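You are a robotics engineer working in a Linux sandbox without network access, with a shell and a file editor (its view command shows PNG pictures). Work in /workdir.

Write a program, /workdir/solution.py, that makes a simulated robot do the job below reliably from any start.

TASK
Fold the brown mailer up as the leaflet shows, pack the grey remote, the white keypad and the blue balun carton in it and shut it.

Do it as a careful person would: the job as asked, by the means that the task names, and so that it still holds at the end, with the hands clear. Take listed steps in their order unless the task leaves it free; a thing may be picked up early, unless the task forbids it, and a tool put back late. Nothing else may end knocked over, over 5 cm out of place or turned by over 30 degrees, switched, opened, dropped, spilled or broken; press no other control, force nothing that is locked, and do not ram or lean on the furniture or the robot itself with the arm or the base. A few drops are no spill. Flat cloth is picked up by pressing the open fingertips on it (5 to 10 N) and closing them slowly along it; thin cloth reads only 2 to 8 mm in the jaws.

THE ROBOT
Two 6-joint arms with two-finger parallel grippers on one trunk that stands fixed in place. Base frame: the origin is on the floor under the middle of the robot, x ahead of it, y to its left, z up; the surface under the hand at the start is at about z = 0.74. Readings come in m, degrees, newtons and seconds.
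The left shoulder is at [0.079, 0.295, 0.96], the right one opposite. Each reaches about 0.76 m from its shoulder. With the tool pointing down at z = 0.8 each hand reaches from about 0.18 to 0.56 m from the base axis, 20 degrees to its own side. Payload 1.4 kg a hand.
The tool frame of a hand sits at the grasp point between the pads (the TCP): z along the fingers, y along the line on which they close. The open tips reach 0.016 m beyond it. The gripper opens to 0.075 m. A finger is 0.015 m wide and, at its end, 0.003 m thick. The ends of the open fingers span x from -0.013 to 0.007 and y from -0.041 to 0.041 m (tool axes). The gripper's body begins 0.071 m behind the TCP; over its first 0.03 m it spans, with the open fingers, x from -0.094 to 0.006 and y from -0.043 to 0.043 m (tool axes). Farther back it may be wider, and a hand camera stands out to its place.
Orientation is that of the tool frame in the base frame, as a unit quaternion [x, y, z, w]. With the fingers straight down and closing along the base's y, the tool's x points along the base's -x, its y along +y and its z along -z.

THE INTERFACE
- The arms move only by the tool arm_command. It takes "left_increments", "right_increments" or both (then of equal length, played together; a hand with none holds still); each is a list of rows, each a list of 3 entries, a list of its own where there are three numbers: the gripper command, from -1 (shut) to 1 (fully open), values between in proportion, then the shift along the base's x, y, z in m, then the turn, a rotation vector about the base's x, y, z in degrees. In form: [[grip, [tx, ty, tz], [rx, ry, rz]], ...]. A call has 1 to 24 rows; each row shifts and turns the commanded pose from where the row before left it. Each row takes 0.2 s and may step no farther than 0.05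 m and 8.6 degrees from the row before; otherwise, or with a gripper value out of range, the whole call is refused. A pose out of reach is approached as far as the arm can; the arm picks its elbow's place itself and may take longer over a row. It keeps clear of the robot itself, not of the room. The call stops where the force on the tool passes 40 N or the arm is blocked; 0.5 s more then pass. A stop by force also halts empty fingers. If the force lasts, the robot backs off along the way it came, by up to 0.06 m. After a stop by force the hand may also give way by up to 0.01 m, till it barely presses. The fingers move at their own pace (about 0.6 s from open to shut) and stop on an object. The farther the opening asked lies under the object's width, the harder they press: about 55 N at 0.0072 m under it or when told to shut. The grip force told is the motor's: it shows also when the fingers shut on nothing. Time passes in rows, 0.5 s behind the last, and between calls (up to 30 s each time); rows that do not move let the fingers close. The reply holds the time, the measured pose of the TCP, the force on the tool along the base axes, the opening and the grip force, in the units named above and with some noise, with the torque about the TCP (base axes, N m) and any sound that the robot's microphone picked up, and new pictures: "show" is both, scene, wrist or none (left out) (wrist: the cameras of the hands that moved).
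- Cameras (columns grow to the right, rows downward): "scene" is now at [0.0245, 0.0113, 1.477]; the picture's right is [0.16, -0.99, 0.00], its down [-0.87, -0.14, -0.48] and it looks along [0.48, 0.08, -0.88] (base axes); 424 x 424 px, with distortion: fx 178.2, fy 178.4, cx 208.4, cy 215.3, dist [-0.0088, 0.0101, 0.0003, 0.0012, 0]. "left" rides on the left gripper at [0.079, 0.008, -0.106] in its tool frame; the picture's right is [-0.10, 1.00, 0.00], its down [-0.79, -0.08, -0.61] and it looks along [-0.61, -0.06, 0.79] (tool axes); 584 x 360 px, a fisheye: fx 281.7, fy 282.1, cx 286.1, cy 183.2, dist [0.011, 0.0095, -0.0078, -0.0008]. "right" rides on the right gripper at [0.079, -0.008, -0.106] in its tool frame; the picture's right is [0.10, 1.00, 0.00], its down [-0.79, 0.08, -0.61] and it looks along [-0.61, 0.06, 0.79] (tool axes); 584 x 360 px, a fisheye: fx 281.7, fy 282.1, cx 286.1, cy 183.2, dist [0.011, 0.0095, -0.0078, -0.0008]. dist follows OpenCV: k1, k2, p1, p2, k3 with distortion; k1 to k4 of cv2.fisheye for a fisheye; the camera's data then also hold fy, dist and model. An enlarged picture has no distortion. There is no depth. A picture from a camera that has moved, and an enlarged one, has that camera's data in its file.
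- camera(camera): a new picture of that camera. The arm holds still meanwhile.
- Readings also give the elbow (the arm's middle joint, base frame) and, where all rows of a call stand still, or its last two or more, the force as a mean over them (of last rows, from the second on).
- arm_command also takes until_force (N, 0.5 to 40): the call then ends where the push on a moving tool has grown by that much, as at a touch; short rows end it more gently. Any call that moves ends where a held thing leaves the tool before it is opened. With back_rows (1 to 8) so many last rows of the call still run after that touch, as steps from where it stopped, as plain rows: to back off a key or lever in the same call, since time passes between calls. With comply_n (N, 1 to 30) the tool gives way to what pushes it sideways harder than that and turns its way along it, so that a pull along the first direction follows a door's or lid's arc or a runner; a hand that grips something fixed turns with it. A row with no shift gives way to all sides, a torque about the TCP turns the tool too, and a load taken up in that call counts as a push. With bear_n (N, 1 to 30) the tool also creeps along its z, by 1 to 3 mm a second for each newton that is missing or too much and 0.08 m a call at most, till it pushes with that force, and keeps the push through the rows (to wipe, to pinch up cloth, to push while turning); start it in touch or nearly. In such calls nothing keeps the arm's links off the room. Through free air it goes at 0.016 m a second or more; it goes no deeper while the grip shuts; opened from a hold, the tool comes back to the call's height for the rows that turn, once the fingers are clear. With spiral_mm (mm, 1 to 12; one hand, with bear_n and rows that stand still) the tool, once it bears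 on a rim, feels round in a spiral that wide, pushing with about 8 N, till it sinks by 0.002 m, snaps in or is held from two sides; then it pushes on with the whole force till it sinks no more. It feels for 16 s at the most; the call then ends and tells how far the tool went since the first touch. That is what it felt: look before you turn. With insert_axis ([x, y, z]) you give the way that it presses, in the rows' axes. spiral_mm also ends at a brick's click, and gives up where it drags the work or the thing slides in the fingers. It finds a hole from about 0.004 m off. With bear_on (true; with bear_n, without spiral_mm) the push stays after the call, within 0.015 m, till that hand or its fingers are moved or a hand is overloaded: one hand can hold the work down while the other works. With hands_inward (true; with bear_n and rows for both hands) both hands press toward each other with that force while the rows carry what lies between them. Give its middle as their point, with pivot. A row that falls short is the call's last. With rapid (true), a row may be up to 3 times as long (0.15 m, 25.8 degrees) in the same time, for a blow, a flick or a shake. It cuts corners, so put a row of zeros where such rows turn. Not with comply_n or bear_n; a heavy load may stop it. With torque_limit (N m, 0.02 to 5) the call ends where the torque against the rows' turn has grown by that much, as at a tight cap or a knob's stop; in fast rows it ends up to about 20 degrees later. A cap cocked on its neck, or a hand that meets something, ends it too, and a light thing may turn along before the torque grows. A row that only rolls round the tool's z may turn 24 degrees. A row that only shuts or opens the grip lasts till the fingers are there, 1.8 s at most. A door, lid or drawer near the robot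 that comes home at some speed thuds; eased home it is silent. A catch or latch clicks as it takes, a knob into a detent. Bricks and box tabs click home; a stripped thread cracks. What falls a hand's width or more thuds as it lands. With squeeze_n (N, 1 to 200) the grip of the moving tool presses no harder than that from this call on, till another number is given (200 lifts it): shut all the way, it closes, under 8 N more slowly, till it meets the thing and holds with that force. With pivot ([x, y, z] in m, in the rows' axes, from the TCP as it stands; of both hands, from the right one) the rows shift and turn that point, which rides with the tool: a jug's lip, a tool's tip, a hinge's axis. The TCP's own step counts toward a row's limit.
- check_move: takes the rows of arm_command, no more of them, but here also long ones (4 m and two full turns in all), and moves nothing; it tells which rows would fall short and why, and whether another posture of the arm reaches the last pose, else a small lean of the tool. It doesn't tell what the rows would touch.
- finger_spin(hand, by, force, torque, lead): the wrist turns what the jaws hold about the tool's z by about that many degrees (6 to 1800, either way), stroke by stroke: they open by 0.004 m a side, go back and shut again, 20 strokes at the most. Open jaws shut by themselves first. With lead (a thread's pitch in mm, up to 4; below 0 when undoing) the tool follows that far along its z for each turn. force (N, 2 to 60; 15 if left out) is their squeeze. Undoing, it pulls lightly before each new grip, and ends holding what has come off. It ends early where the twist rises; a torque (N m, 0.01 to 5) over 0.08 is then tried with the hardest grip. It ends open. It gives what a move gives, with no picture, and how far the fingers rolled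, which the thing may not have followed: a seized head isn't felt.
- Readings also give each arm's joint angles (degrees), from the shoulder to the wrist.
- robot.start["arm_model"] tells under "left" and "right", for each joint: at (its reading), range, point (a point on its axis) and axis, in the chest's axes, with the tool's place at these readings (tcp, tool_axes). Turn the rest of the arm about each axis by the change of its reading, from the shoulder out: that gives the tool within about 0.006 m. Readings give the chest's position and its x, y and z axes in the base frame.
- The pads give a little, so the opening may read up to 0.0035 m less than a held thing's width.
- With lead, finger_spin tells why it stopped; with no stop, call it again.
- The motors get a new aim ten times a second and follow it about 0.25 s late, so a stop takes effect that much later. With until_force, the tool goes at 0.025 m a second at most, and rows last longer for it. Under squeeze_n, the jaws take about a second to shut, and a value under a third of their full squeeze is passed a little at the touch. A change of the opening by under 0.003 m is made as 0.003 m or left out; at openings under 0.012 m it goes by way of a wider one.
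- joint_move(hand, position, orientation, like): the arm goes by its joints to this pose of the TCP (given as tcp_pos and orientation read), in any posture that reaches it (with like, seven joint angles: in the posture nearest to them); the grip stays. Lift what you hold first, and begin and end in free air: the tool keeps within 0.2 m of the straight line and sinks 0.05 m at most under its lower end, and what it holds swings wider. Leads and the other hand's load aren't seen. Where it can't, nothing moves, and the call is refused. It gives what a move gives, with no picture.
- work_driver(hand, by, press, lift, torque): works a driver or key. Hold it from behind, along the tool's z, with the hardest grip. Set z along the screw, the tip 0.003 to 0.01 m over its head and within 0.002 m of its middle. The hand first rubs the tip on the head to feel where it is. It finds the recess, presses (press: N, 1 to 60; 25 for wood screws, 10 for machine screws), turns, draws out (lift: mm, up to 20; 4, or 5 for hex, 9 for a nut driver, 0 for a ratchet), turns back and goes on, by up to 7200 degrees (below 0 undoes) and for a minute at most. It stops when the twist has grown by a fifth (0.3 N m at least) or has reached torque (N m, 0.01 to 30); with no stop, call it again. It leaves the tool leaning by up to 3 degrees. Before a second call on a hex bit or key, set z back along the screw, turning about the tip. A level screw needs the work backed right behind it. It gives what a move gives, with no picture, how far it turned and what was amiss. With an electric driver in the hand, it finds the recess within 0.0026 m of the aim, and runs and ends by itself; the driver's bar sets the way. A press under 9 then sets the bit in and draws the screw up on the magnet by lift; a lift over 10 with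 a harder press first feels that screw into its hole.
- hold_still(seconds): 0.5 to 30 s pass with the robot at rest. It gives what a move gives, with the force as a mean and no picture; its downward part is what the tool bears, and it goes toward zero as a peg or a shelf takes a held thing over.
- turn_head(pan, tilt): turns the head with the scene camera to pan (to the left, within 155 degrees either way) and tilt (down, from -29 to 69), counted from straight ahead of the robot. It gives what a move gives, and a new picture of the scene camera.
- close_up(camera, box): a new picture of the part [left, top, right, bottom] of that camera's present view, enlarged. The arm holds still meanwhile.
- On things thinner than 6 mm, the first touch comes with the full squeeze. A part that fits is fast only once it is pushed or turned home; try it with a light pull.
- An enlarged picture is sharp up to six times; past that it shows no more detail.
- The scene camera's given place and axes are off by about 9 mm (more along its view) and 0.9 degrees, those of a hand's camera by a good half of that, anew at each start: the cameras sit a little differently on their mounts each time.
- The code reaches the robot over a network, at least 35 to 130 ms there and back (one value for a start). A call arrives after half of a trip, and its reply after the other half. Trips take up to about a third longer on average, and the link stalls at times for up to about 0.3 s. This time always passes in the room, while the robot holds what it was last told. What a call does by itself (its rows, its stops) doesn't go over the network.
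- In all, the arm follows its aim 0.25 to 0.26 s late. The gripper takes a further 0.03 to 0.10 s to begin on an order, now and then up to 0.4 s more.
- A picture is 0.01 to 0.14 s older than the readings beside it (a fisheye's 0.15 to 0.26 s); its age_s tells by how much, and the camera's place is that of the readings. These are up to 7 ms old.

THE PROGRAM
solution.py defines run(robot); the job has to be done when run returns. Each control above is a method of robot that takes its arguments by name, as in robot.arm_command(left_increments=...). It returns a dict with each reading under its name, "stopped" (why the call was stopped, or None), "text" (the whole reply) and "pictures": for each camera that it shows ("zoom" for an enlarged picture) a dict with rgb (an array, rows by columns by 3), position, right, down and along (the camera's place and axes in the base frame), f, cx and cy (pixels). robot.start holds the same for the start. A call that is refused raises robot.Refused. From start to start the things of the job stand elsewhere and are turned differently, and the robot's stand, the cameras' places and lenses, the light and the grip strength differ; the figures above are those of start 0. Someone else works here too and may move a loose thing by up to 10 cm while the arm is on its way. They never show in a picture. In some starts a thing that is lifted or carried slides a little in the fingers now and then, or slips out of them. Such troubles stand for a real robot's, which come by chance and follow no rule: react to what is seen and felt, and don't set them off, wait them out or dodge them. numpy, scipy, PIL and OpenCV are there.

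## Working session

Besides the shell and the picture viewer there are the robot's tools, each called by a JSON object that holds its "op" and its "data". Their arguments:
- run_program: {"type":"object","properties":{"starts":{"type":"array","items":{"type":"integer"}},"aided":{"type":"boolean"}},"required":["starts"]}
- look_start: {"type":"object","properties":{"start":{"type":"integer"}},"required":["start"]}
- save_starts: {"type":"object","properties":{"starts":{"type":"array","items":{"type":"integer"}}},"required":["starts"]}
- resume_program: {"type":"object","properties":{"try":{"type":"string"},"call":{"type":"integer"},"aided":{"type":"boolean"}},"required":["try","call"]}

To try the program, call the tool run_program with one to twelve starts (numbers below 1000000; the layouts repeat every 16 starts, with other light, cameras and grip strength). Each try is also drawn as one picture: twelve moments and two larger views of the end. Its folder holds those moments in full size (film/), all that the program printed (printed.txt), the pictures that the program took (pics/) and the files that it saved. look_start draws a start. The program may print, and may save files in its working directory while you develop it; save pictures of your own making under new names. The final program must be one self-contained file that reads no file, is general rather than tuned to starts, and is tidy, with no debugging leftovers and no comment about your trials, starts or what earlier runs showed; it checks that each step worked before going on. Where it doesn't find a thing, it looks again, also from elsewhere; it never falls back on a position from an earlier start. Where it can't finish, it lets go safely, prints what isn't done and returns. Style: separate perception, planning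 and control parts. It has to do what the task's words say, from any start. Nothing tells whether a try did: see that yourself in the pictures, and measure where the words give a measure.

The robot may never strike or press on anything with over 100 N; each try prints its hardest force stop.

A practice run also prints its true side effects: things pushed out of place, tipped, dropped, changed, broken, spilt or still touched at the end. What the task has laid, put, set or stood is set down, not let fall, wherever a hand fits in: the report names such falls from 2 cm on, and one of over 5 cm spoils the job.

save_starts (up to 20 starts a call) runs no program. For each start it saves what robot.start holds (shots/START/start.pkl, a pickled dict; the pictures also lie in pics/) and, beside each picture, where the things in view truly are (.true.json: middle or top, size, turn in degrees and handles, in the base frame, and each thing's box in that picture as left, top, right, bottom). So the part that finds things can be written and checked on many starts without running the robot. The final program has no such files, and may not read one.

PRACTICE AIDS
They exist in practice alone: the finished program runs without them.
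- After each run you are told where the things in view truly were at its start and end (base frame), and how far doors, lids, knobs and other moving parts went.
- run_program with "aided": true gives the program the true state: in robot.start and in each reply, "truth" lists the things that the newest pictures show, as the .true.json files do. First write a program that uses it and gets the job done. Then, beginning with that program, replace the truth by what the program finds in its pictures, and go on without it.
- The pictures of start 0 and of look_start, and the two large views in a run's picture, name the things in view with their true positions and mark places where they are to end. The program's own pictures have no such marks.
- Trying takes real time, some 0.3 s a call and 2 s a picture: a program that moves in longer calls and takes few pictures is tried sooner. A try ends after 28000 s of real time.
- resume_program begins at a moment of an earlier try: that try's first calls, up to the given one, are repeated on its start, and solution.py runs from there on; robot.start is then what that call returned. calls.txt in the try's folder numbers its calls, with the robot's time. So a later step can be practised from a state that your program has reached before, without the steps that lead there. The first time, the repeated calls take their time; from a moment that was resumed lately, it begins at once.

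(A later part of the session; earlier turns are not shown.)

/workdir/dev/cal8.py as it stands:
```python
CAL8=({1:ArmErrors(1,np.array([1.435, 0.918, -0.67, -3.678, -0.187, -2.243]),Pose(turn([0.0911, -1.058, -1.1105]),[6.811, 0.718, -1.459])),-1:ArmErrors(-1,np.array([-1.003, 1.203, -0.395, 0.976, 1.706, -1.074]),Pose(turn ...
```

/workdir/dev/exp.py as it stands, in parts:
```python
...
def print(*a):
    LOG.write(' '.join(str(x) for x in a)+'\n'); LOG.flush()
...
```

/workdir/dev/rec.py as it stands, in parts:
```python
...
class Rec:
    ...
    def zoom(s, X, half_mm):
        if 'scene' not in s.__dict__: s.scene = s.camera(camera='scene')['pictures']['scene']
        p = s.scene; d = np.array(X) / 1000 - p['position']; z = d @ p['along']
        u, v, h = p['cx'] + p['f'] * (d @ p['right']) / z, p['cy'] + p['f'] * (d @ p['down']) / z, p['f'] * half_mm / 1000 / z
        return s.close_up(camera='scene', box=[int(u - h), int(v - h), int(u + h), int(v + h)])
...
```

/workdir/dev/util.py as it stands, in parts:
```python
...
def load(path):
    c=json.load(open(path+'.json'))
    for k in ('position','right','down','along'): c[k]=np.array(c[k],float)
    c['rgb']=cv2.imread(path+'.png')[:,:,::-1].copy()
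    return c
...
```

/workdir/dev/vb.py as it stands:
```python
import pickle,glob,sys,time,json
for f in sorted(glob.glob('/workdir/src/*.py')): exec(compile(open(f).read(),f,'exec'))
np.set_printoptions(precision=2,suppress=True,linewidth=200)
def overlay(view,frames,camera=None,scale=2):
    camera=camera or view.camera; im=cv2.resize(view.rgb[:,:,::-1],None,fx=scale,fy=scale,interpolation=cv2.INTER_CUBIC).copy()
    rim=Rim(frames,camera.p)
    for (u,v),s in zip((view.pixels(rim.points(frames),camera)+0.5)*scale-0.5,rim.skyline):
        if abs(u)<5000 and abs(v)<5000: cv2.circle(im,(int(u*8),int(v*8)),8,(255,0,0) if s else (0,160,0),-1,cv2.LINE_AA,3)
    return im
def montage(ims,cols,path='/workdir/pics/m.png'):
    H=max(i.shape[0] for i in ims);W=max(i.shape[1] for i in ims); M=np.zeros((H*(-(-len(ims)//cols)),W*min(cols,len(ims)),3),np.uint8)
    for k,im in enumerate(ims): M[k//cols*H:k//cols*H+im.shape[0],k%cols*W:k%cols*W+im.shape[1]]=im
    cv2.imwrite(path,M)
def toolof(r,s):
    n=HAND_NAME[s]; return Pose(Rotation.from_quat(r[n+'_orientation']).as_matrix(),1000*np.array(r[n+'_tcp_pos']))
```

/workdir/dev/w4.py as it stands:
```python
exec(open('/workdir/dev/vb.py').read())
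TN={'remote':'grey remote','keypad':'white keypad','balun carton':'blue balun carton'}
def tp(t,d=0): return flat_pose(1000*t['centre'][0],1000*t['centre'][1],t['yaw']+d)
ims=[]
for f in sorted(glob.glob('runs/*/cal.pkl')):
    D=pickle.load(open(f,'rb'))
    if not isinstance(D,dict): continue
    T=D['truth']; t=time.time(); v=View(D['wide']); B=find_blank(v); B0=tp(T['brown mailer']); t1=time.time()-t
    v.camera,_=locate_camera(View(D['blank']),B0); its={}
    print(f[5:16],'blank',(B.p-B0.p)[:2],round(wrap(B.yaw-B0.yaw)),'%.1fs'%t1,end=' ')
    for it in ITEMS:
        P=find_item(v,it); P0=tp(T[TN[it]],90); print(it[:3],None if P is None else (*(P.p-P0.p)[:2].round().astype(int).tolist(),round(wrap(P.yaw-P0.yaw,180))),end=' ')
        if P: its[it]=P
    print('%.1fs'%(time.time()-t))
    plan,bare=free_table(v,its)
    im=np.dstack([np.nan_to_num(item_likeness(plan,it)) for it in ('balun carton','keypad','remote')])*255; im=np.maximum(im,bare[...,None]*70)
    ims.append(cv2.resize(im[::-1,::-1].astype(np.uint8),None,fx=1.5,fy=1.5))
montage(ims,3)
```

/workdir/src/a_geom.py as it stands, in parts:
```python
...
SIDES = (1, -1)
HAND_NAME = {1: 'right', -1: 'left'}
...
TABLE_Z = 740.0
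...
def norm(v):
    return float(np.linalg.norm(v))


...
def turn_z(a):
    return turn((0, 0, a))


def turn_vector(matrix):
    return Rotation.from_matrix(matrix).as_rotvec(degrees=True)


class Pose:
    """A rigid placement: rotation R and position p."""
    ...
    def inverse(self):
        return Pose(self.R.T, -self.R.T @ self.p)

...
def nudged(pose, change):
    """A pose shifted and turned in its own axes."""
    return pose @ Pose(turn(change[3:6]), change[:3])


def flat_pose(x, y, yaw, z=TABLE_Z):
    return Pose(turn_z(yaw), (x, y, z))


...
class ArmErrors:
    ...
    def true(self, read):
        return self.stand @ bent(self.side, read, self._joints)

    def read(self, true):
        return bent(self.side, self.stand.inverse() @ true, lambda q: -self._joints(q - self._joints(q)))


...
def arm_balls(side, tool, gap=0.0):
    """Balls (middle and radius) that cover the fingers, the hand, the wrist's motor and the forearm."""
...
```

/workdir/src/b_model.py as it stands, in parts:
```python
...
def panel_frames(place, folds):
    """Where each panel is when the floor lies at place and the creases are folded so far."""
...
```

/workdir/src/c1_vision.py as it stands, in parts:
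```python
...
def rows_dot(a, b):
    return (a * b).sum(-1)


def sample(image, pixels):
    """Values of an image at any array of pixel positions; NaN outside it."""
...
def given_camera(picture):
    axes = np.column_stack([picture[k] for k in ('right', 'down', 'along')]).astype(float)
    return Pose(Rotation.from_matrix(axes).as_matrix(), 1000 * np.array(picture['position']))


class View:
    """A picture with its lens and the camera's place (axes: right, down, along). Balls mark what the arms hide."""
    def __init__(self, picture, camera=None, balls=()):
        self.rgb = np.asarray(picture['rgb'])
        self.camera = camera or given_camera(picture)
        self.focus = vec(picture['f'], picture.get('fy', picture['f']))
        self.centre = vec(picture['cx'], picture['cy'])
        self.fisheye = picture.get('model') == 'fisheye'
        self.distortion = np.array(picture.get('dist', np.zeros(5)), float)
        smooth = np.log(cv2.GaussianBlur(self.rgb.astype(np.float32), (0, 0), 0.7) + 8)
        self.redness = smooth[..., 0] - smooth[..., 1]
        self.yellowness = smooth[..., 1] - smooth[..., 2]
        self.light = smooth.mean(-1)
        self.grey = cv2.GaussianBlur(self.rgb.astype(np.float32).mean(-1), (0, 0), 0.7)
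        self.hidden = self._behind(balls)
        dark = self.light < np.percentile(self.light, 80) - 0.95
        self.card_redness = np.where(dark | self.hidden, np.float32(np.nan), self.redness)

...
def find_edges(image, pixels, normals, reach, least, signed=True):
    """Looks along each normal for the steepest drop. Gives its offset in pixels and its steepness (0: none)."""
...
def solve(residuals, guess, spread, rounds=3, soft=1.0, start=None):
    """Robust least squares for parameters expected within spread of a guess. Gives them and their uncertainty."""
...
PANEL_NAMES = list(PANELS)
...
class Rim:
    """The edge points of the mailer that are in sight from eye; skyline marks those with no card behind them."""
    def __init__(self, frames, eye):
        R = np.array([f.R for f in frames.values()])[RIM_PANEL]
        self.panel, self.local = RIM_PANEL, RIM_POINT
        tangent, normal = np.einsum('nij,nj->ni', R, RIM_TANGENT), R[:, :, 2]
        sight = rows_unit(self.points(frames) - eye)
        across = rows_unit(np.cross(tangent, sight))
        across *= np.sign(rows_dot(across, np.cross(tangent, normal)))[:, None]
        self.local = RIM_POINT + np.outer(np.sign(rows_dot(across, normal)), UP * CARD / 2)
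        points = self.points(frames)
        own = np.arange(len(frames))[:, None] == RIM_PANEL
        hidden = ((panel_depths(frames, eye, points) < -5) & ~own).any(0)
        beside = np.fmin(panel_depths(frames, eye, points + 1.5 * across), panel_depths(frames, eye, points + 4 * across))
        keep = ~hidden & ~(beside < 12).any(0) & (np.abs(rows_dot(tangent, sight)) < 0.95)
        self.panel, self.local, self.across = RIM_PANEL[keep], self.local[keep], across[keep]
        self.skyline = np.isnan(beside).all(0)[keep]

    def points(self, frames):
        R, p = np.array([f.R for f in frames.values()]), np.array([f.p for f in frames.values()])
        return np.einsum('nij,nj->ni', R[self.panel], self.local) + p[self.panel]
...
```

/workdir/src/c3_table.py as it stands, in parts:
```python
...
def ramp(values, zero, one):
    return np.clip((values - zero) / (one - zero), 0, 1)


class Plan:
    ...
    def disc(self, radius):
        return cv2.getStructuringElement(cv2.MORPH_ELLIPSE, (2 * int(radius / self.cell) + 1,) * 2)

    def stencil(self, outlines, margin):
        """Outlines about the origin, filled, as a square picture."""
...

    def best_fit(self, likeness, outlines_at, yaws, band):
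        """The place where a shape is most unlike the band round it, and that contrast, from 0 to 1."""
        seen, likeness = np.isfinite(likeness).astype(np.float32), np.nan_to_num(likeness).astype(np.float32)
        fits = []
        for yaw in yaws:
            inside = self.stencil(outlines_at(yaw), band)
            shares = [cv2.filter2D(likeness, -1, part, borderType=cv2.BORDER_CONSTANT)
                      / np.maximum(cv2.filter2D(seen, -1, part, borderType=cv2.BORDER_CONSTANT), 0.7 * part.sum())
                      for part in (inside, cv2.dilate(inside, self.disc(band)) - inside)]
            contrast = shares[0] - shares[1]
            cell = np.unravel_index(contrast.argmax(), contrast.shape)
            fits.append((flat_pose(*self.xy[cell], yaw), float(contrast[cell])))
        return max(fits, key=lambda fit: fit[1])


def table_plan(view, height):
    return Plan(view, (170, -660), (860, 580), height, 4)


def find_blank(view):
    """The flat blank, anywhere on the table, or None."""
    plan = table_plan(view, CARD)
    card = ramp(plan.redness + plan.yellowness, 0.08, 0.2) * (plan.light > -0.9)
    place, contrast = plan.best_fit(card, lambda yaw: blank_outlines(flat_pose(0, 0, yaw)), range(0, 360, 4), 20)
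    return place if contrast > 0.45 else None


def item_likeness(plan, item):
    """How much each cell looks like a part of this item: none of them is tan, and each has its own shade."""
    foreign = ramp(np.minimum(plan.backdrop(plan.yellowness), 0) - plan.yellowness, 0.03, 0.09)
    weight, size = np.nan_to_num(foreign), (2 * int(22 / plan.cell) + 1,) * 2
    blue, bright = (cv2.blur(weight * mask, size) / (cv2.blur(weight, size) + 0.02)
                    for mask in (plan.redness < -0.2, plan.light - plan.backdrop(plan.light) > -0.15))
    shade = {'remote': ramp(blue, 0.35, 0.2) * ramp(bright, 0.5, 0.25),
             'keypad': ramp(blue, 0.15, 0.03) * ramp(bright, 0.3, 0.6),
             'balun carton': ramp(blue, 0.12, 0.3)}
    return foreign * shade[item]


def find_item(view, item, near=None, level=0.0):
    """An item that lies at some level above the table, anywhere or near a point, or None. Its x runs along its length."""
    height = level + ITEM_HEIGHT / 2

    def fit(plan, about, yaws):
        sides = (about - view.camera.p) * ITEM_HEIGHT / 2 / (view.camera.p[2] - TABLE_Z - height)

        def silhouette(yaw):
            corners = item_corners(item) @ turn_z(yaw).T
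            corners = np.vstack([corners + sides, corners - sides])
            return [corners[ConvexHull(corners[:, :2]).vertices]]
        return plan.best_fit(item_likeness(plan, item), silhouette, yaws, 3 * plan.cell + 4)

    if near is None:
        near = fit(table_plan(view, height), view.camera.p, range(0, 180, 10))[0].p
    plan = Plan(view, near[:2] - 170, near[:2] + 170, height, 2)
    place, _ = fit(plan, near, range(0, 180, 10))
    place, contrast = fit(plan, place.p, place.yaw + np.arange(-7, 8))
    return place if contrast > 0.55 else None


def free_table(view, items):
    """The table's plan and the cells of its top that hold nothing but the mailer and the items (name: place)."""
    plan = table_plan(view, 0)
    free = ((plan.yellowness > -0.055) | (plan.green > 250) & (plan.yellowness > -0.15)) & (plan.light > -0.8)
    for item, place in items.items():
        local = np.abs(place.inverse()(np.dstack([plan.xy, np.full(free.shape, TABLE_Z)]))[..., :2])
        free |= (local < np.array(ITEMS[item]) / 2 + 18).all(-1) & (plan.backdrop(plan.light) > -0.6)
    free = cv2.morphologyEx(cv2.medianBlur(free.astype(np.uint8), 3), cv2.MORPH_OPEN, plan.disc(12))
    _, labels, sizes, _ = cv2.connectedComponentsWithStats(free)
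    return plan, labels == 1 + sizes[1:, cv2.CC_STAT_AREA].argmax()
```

View /workdir/pics/m.png

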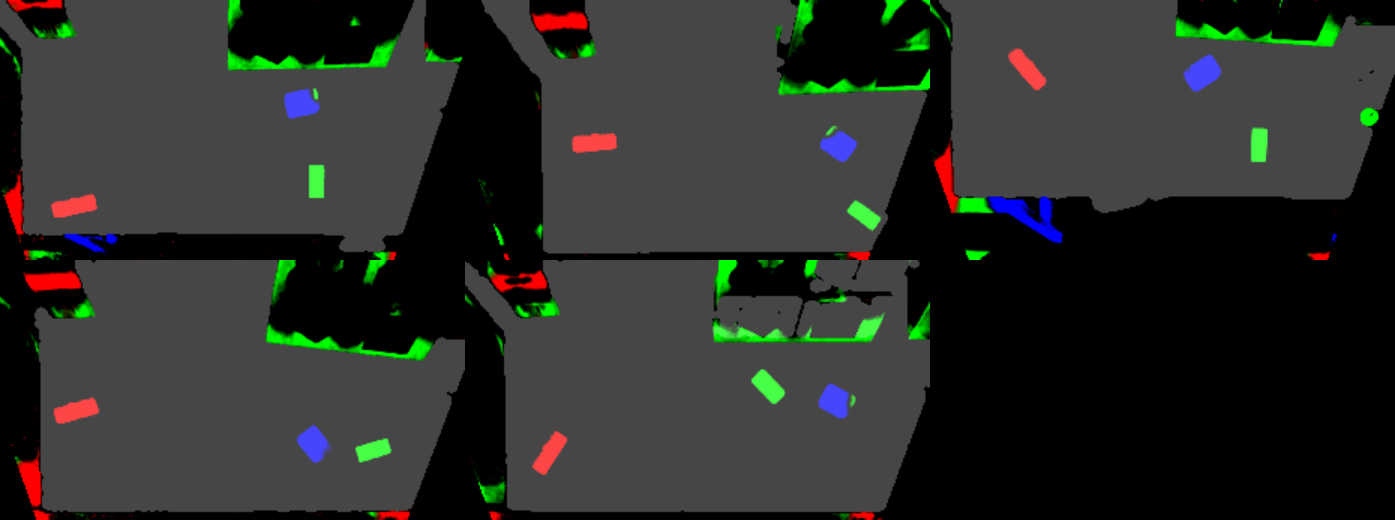

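```bash
cd /workdir; python3 - <<'EOF'
p='/workdir/src/c3_table.py'; s=open(p).read()
i=s.index('    def best_fit'); j=s.index('def table_plan')
s=s[:i]+'''    def best_fit(self, likeness, clutter, outlines_at, yaws, band):
        """The place where a shape holds most likeness and has least clutter round it, and that contrast, up to 1."""
        seen, fits = np.isfinite(self.light).astype(np.float32), []
        for yaw in yaws:
            inside = self.stencil(outlines_at(yaw), band)
            shares = [cv2.filter2D(np.nan_to_num(layer).astype(np.float32), -1, part, borderType=cv2.BORDER_CONSTANT)
                      / np.maximum(cv2.filter2D(seen, -1, part, borderType=cv2.BORDER_CONSTANT), 0.8 * part.sum())
                      for layer, part in ((likeness, inside), (clutter, cv2.dilate(inside, self.disc(band)) - inside))]
            contrast = shares[0] - shares[1]
            cell = np.unravel_index(contrast.argmax(), contrast.shape)
            fits.append((flat_pose(*self.xy[cell], yaw), float(contrast[cell])))
        return max(fits, key=lambda fit: fit[1])


'''+s[j:]
s=s.replace("plan.best_fit(card, lambda","plan.best_fit(card, card, lambda")
s=s.replace('''    """How much each cell looks like a part of this item: none of them is tan, and each has its own shade."""''','''    """How much each cell looks like a part of this item, and like anything but table or card. No item is tan."""''')
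s=s.replace("    return foreign * shade[item]\n","    return foreign * shade[item], np.maximum(foreign, ramp(plan.yellowness, -0.07, -0.12))\n")
s=s.replace("plan.best_fit(item_likeness(plan, item), sil","plan.best_fit(*item_likeness(plan, item), sil")
s=s.replace("(plan.yellowness > -0.15))","(plan.yellowness > -0.09))")
s=s.replace("    return place if contrast > 0.55 else None","    return place if contrast > 0.6 else None")
open(p,'w').write(s)
p='/workdir/src/c1_vision.py'; s=open(p).read()
s=s.replace("np.percentile(self.light, 80) - 0.95","np.percentile(self.light, 80) - 1.15")
s=s.replace('''        self.skyline = np.isnan(beside).all(0)[keep]
''','''        self.skyline = np.isnan(beside).all(0)[keep]
        self.length = np.sqrt(1 - rows_dot(tangent, sight)[keep] ** 2)
        self.cut = (rows_dot(np.cross(tangent, normal), -sight) > 0.3)[keep]
''')
open(p,'w').write(s)
EOF
sed -i 's/np.nan_to_num(item_likeness(plan,it))/np.nan_to_num(item_likeness(plan,it)[0])/' dev/w4.py
cat > src/c4_tracker.py <<'EOF'


# ---------------------------------------------------------------------------
# Perception: the place and the folds of the mailer
# ---------------------------------------------------------------------------

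FOLD_NAMES = PANEL_NAMES[1:]


class Tracker:
    """Fits the mailer to a picture: by colour against the table, and by the dark lines of its edges against itself."""

    def __init__(self, view):
        self.view = view
        closed = cv2.morphologyEx(view.light, cv2.MORPH_CLOSE, cv2.getStructuringElement(cv2.MORPH_ELLIPSE, (9, 9)))
        slope = np.hypot(*np.gradient(view.light))
        lines = cv2.GaussianBlur(closed - view.light + 1.5 * slope, (0, 0), 1.0)
        self.lines = np.where(view.hidden, np.float32(np.nan), lines)

    def _colour_step(self, points, across, width):
        inside, outside = (sample(self.view.card_redness, self.view.pixels(points + k * width * across)) for k in (-1, 1))
        return ramp(inside - outside, 0.03, 0.09)

    def evidence(self, place, folds):
        """How far the picture bears out each visible piece of edge, from 0 to 1, and the weights of the pieces."""
        frames = panel_frames(place, folds)
        rim = Rim(frames, self.view.camera.p)
        points = rim.points(frames)
        line = np.max([sample(self.lines, self.view.pixels(points - k * rim.across)) for k in (0, 2)], 0)
        borne = np.where(rim.skyline, self._colour_step(points, rim.across, 3.5), ramp(line, 0.05, np.where(rim.cut, 0.3, 0.15)))
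        return np.nan_to_num(borne), rim.length * np.isfinite(borne) * np.where(rim.skyline | rim.cut, 1, 0.5)

    def score(self, place, folds):
        borne, weights = self.evidence(place, folds)
        return (borne - 0.45) @ weights

    def search(self, place, folds, stride, count):
        """The shift and turn on the table that lays the outline best on the picture."""
        frames = panel_frames(place, folds)
        rim = Rim(frames, self.view.camera.p)
        some = np.flatnonzero(rim.skyline)[::2]
        points, across = rim.points(frames)[some] - place.p, rim.across[some]
        steps = np.arange(-count, count + 1) * stride
        shifts = np.array([(x, y, 0) for x in steps for y in steps])
        fits = []
        for R in (turn_z(a / 3) for a in steps):
            borne = self._colour_step(points @ R.T + place.p + shifts[:, None], across @ R.T, 0.8 * stride)
            total = np.nansum(borne - 0.3, 1)
            fits.append((total.max(), Pose(R @ place.R, place.p + shifts[total.argmax()])))
        return max(fits, key=lambda fit: fit[0])[1]

    def scan(self, place, folds, name, low, high):
        """The angle of one fold that the picture bears out best; where it shows nothing, the present one."""
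        angles = np.r_[folds[name], np.arange(low, high + 1, 4.0)]
        return angles[np.argmax([self.score(place, {**folds, name: a}) - 0.02 * abs(a - folds[name]) for a in angles])]

    def refine(self, place, folds, reach):
        view, frames = self.view, panel_frames(place, folds)
        rim = Rim(frames, view.camera.p)
        pixels, normals = view.normals(rim.points(frames), rim.across)
        scale = view.focus[0] / norm(place.p - view.camera.p)
        offsets, strength = find_edges(view.card_redness, pixels, normals, reach * scale, 0.012)
        steps = np.arange(-reach - 1.5, reach - 1.4, 0.5) * scale
        profile = np.nan_to_num(sample(self.lines, pixels[:, None] + steps[:, None] * normals[:, None]))
        peak = profile.argmax(1)
        lined = (profile.max(1) > 0.12) & (peak > 0) & (peak < len(steps) - 1) & rim.cut
        weights = rim.length * np.where(rim.skyline, strength > 0, 0.6 * lined) / scale
        edges = pixels + np.where(rim.skyline, offsets, steps[peak] + 1.5 * scale)[:, None] * normals

        def unpack(x):
            return nudged(place, x[:6]), {name: folds[name] + change for name, change in zip(FOLD_NAMES, x[6:])}

        def residuals(x):
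            return weights * rows_dot(view.pixels(rim.points(panel_frames(*unpack(x)))) - edges, normals)

        level = np.r_[0, 0, TABLE_Z - place.p[2], turn_vector(place.R.T @ turn_z(place.yaw))[:2], np.zeros(1 + len(FOLD_NAMES))]
        spread = np.r_[5, 5, 0.1, 0.15, 0.15, 2, np.full(len(FOLD_NAMES), 1.5)]
        return unpack(solve(residuals, level, spread, soft=reach / 3, start=np.zeros(len(level)))[0])

    def fit(self, place, guesses, ranges, far=False):
        """Place, folds and the share of edges that the picture bears out, from the best of some guessed sets of folds.
        The folds named in ranges may lie anywhere in them."""
        fits = []
        for folds in guesses:
            at = self.search(place, folds, 8, 15) if far else place
            at = self.search(at, folds, 4, 6)
            for reach in (7, 4):
                for name, (low, high) in ranges.items():
                    folds = {**folds, name: self.scan(at, folds, name, low, high)}
                at, folds = self.refine(*self.refine(at, folds, reach), 3)
            fits.append((at, folds))
        place, folds = max(fits, key=lambda fit: self.score(*fit))
        borne, weights = self.evidence(place, folds)
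        return place, folds, borne @ weights / max(weights.sum(), 30)
EOF
cat > dev/w8.py <<'EOF'
exec(open('/workdir/dev/vb.py').read()); exec(open('/workdir/dev/cal8.py').read())
def short(n): return n if isinstance(n,str) else {'front ear':'fear','back ear':'bear'}.get(n[0],n[0])+'RL'[n[1]<0]
rng=np.random.default_rng(0); ims=[]
for n in (44,45,53,57,61,64,79,88,90):
    d=glob.glob(f'runs/{n:03d}_*')[0]; R_=pickle.load(open(d+'/rec.pkl','rb')); zs=sorted(glob.glob(d+'/pics/*zoom.png')); cs=[i for i,c in enumerate(R_) if c['name']=='close_up']
    zs=zs[-len(cs):]
    f,i=zs[-1],cs[-1]; pic=json.load(open(f[:-3]+'json')); pic['rgb']=cv2.imread(f)[:,:,::-1]; c=R_[i]; rd=[x['r'] for x in R_[:i] if 'left_tcp_pos' in x['r']][-1]
    balls=np.vstack([arm_balls(s,CAL8[0][s].true(toolof(rd,s)),1000*rd[HAND_NAME[s]+'_finger_gap'])+(0,0,0,8) for s in SIDES])
    v=View(pic,given_camera(pic)@CAL8[2],balls); t=c['box']; B=flat_pose(1000*t['centre'][0],1000*t['centre'][1],t['yaw'])
    tf={k:c['ang'].get(short(k),None) for k in FOLD_NAMES}
    base={k:(90 if n>=64 and ('ear' in short(k) or short(k)[:3] in('out','top','inn','bac','fro')) else 0) for k in FOLD_NAMES}
    if n==45: tf['back']=82; tf['lid']=6
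    tf={k:base[k] if a is None else a for k,a in tf.items()}
    if n==61: tf['outer',-1]=45
    loose={44:['front','back'],45:['back','lid'],53:[('front ear',-1),('back ear',-1)],57:[('outer',-1),('top',-1)],61:[('outer',-1),('top',-1)],64:['lid','tuck'],79:['tuck',('wing',1),('wing',-1)],88:['lid','tuck'],90:['lid']}[n]
    g={k:a+rng.normal(0,15 if k in loose else 2) for k,a in tf.items()}; t0=time.time()
    P,f,q=Tracker(v).fit(B@flat_pose(*rng.normal(0,(7,7,3)),z=0),[g],{k:(-10,130) for k in loose})
    print(n,'q %.2f'%q,'err',(B.inverse()@P).p,turn_vector(B.R.T@P.R),' '.join('%s%s %.0f/%.0f'%(short(k),'' if short(k) in c['fresh'] else '?',f[k],tf[k]) for k in FOLD_NAMES if k in loose or abs(f[k]-tf[k])>4),'%.1fs'%(time.time()-t0))
    im=overlay(v,panel_frames(P,f),scale=1.4); im[cv2.resize(v.hidden.astype(np.uint8),im.shape[1::-1])>0]//=2; ims.append(im)
montage(ims,3)
EOF
python3 dev/w8.py; python3 dev/w4.py >/dev/null; python3 dev/w8.py > /dev/null
```

```text
44 q 0.88 err [-0.58 -0.26  0.01] [ 0.02 -0.05  0.48] front 82/82 back 14/14 1.1s
45 q 0.99 err [-0.1  -0.26 -0.01] [-0.03  0.06  0.24] back 81/82 lid 9/6 1.1s
53 q 0.94 err [-0.39  1.25 -0.01] [-0.01 -0.19  0.74] fearL 86/86 bearL 84/83 1.1s
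57 q 0.92 err [0.5  1.35 0.  ] [ 0.03 -0.03  0.64] fearL 90/86 outerL 44/45 topL 7/1 innerL -4/1 1.1s
61 q 0.98 err [ 0.66  0.67 -0.  ] [-0.    0.01  0.34] tuck? 3/-1 outerL 50/45 topL -1/3 1.0s
64 q 0.98 err [ 1.34  0.96 -0.01] [-0.04 -0.05  0.33] lid? 4/2 tuck? -4/-1 fearR 84/90 1.0s
79 q 0.99 err [ 1.64  0.42 -0.01] [-0.04 -0.04  0.59] tuck 11/11 wingR 94/92 wingL 96/95 1.5s
88 q 0.89 err [3.53 0.84 0.  ] [ 0.01 -0.    0.74] front 96/91 lid 60/54 tuck 20/60 bearR? 86/90 1.1s
90 q 0.95 err [-3.63  0.43 -0.  ] [ 0.    0.02 -0.12] lid 128/91 outerR 84/90 0.6s
```

View /workdir/pics/m.png

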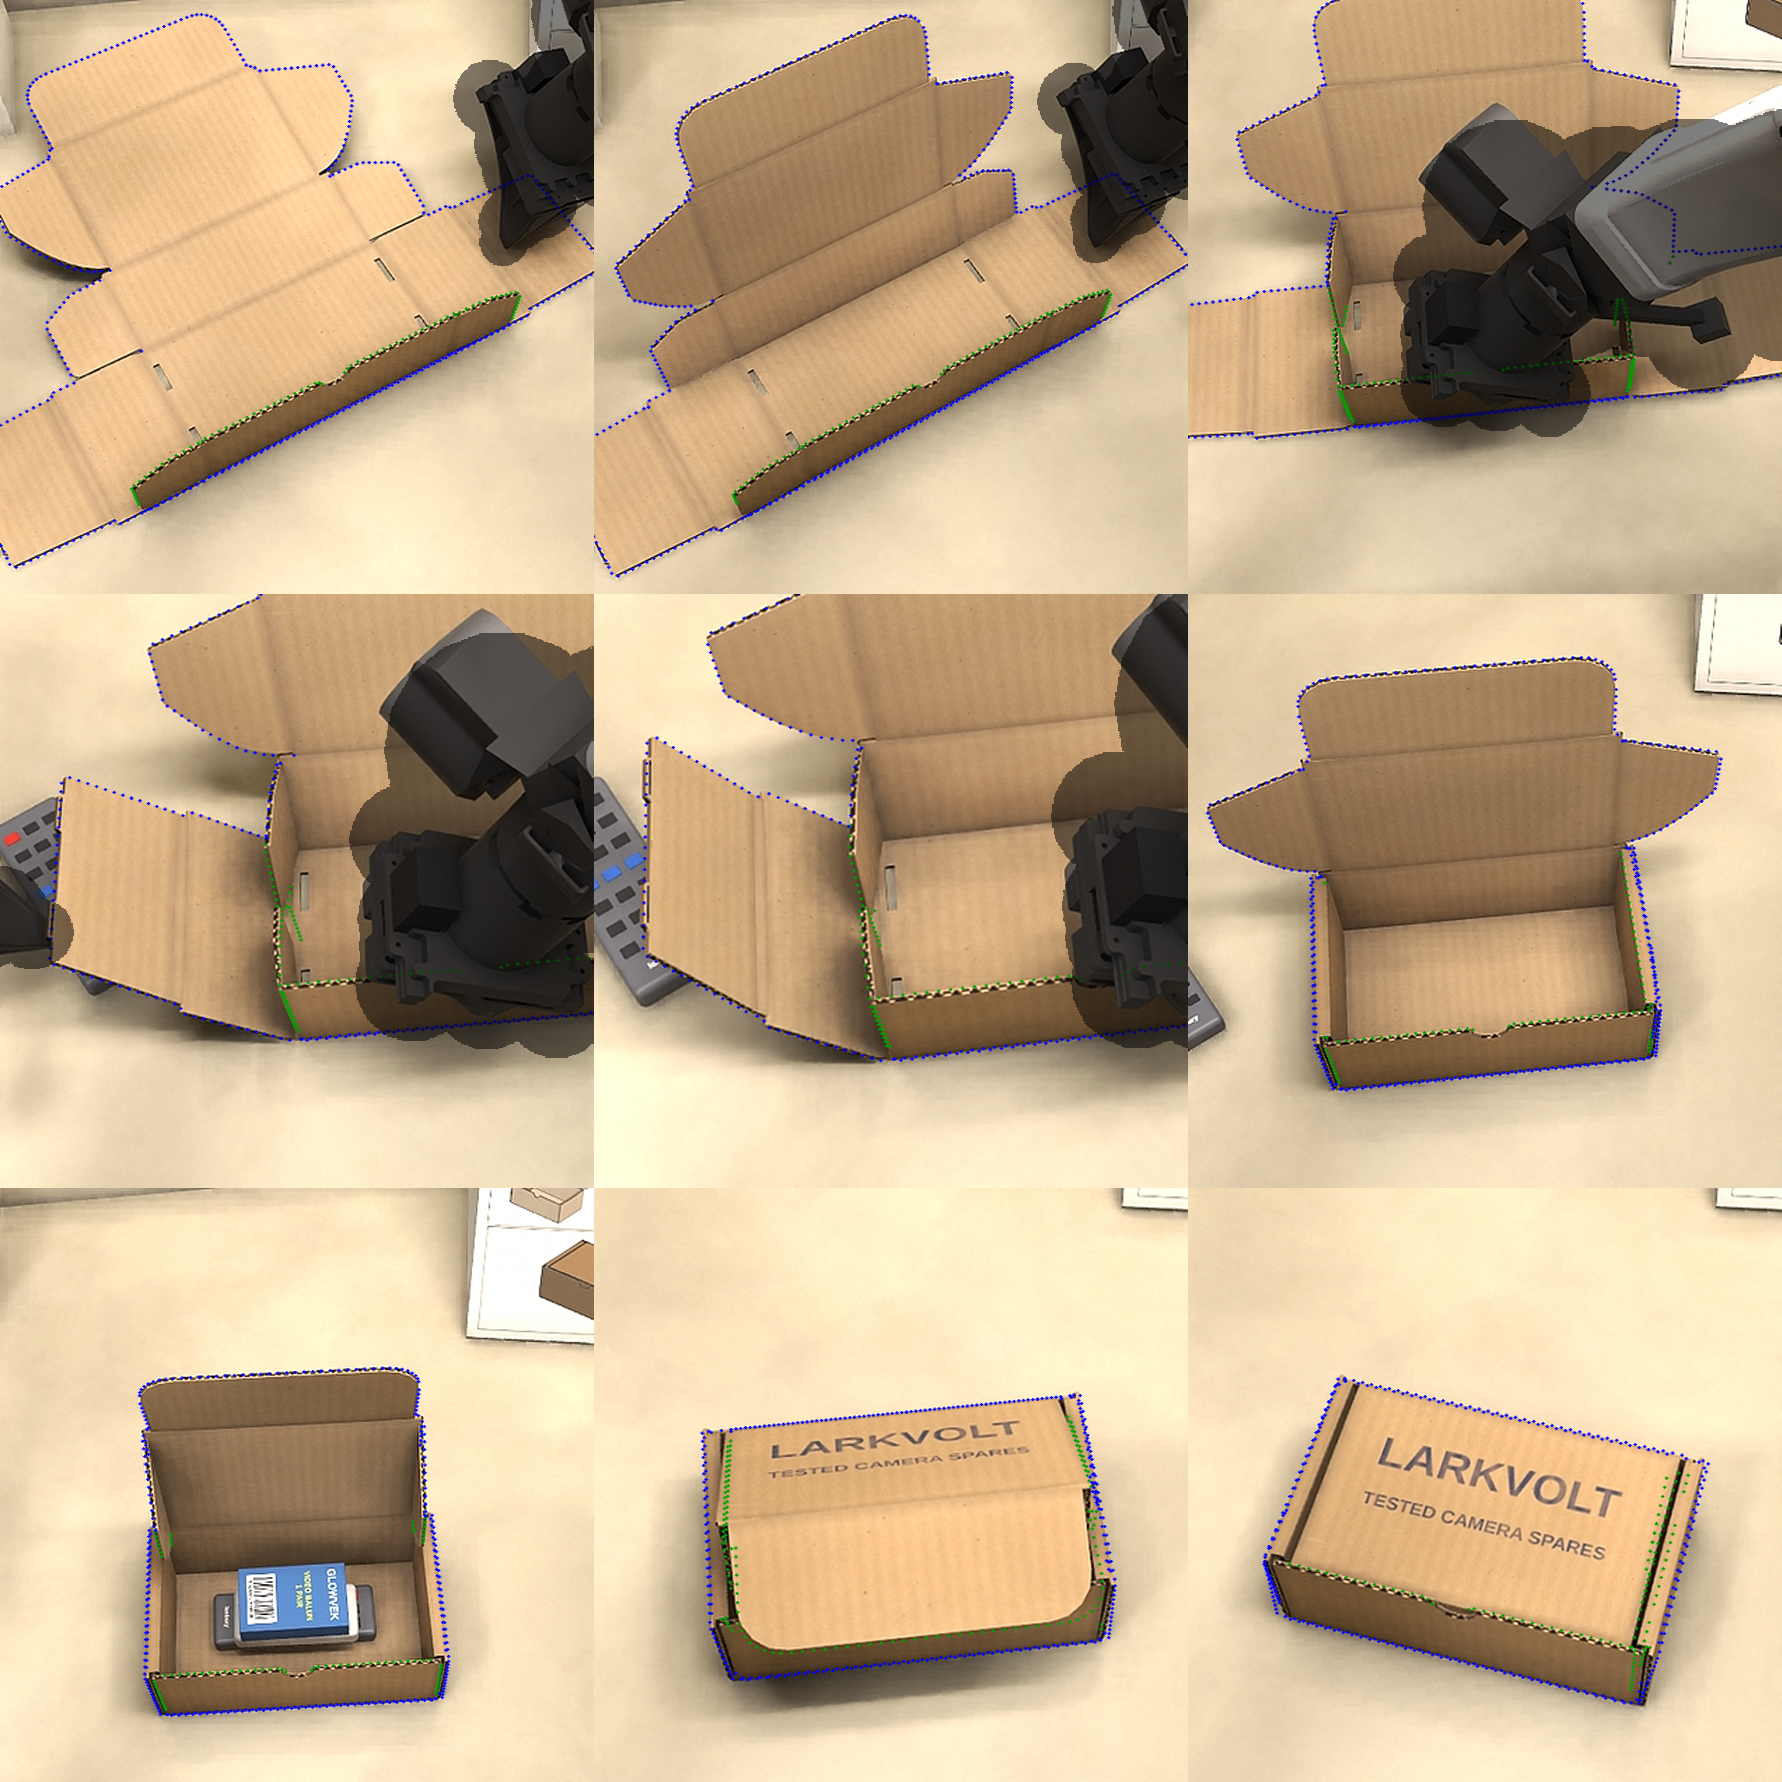

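```bash
cd /workdir; ls; ls src dev; wc -l src/*.py dev/xl.py dev/rec.py; cat dev/mk.sh dev/l.sh
```

```text
__pycache__
dev
pics
runs
shots
solution.py
src
start0
dev:
cal48.pkl
cal49.pkl
cal8.py
ck.py
dq-1.npy
dq1.npy
e1.py
e2.py
e3.py
e4.py
e5.py
e6.py
e7.py
exp.py
g1.py
kin.py
l.sh
lastdefs.py
lib0.py
ll.sh
mk.sh
model0.py
mont.py
off.py
rec.py
s1.py
t1.py
t10.py
t2.py
t3.py
t4.py
t5.py
t6.py
t7.py
t8.py
t9.py
util.py
v1.py
v2.py
v3.py
v4.py
v5.py
v6.py
v7.py
v8.py
v9.py
vb.py
w1.py
w2.py
w3.py
w4.py
w5.py
w6.py
w7.py
w8.py
x1.py
x2.py
x3.py
x4.py
x5.py
x6.py
x7.py
xh.py
xl.py

src:
a_geom.py
b_model.py
c1_vision.py
c2_calibration.py
c3_table.py
c4_tracker.py
d1_routes.py
e_control.py
  232 src/a_geom.py
   72 src/b_model.py
  190 src/c1_vision.py
   55 src/c2_calibration.py
  112 src/c3_table.py
   94 src/c4_tracker.py
   80 src/d1_routes.py
  121 src/e_control.py
  230 dev/xl.py
   47 dev/rec.py
 1233 total
#!/bin/bash
cd /workdir; cat src/*.py dev/rec.py "$@" > solution.py; python3 -m py_compile solution.py
#!/bin/bash
cd /workdir; for d in $(ls -d runs/* | tail -${1:-1}); do echo $d; cut -c1-${2:-210} $d/log.txt; done
```

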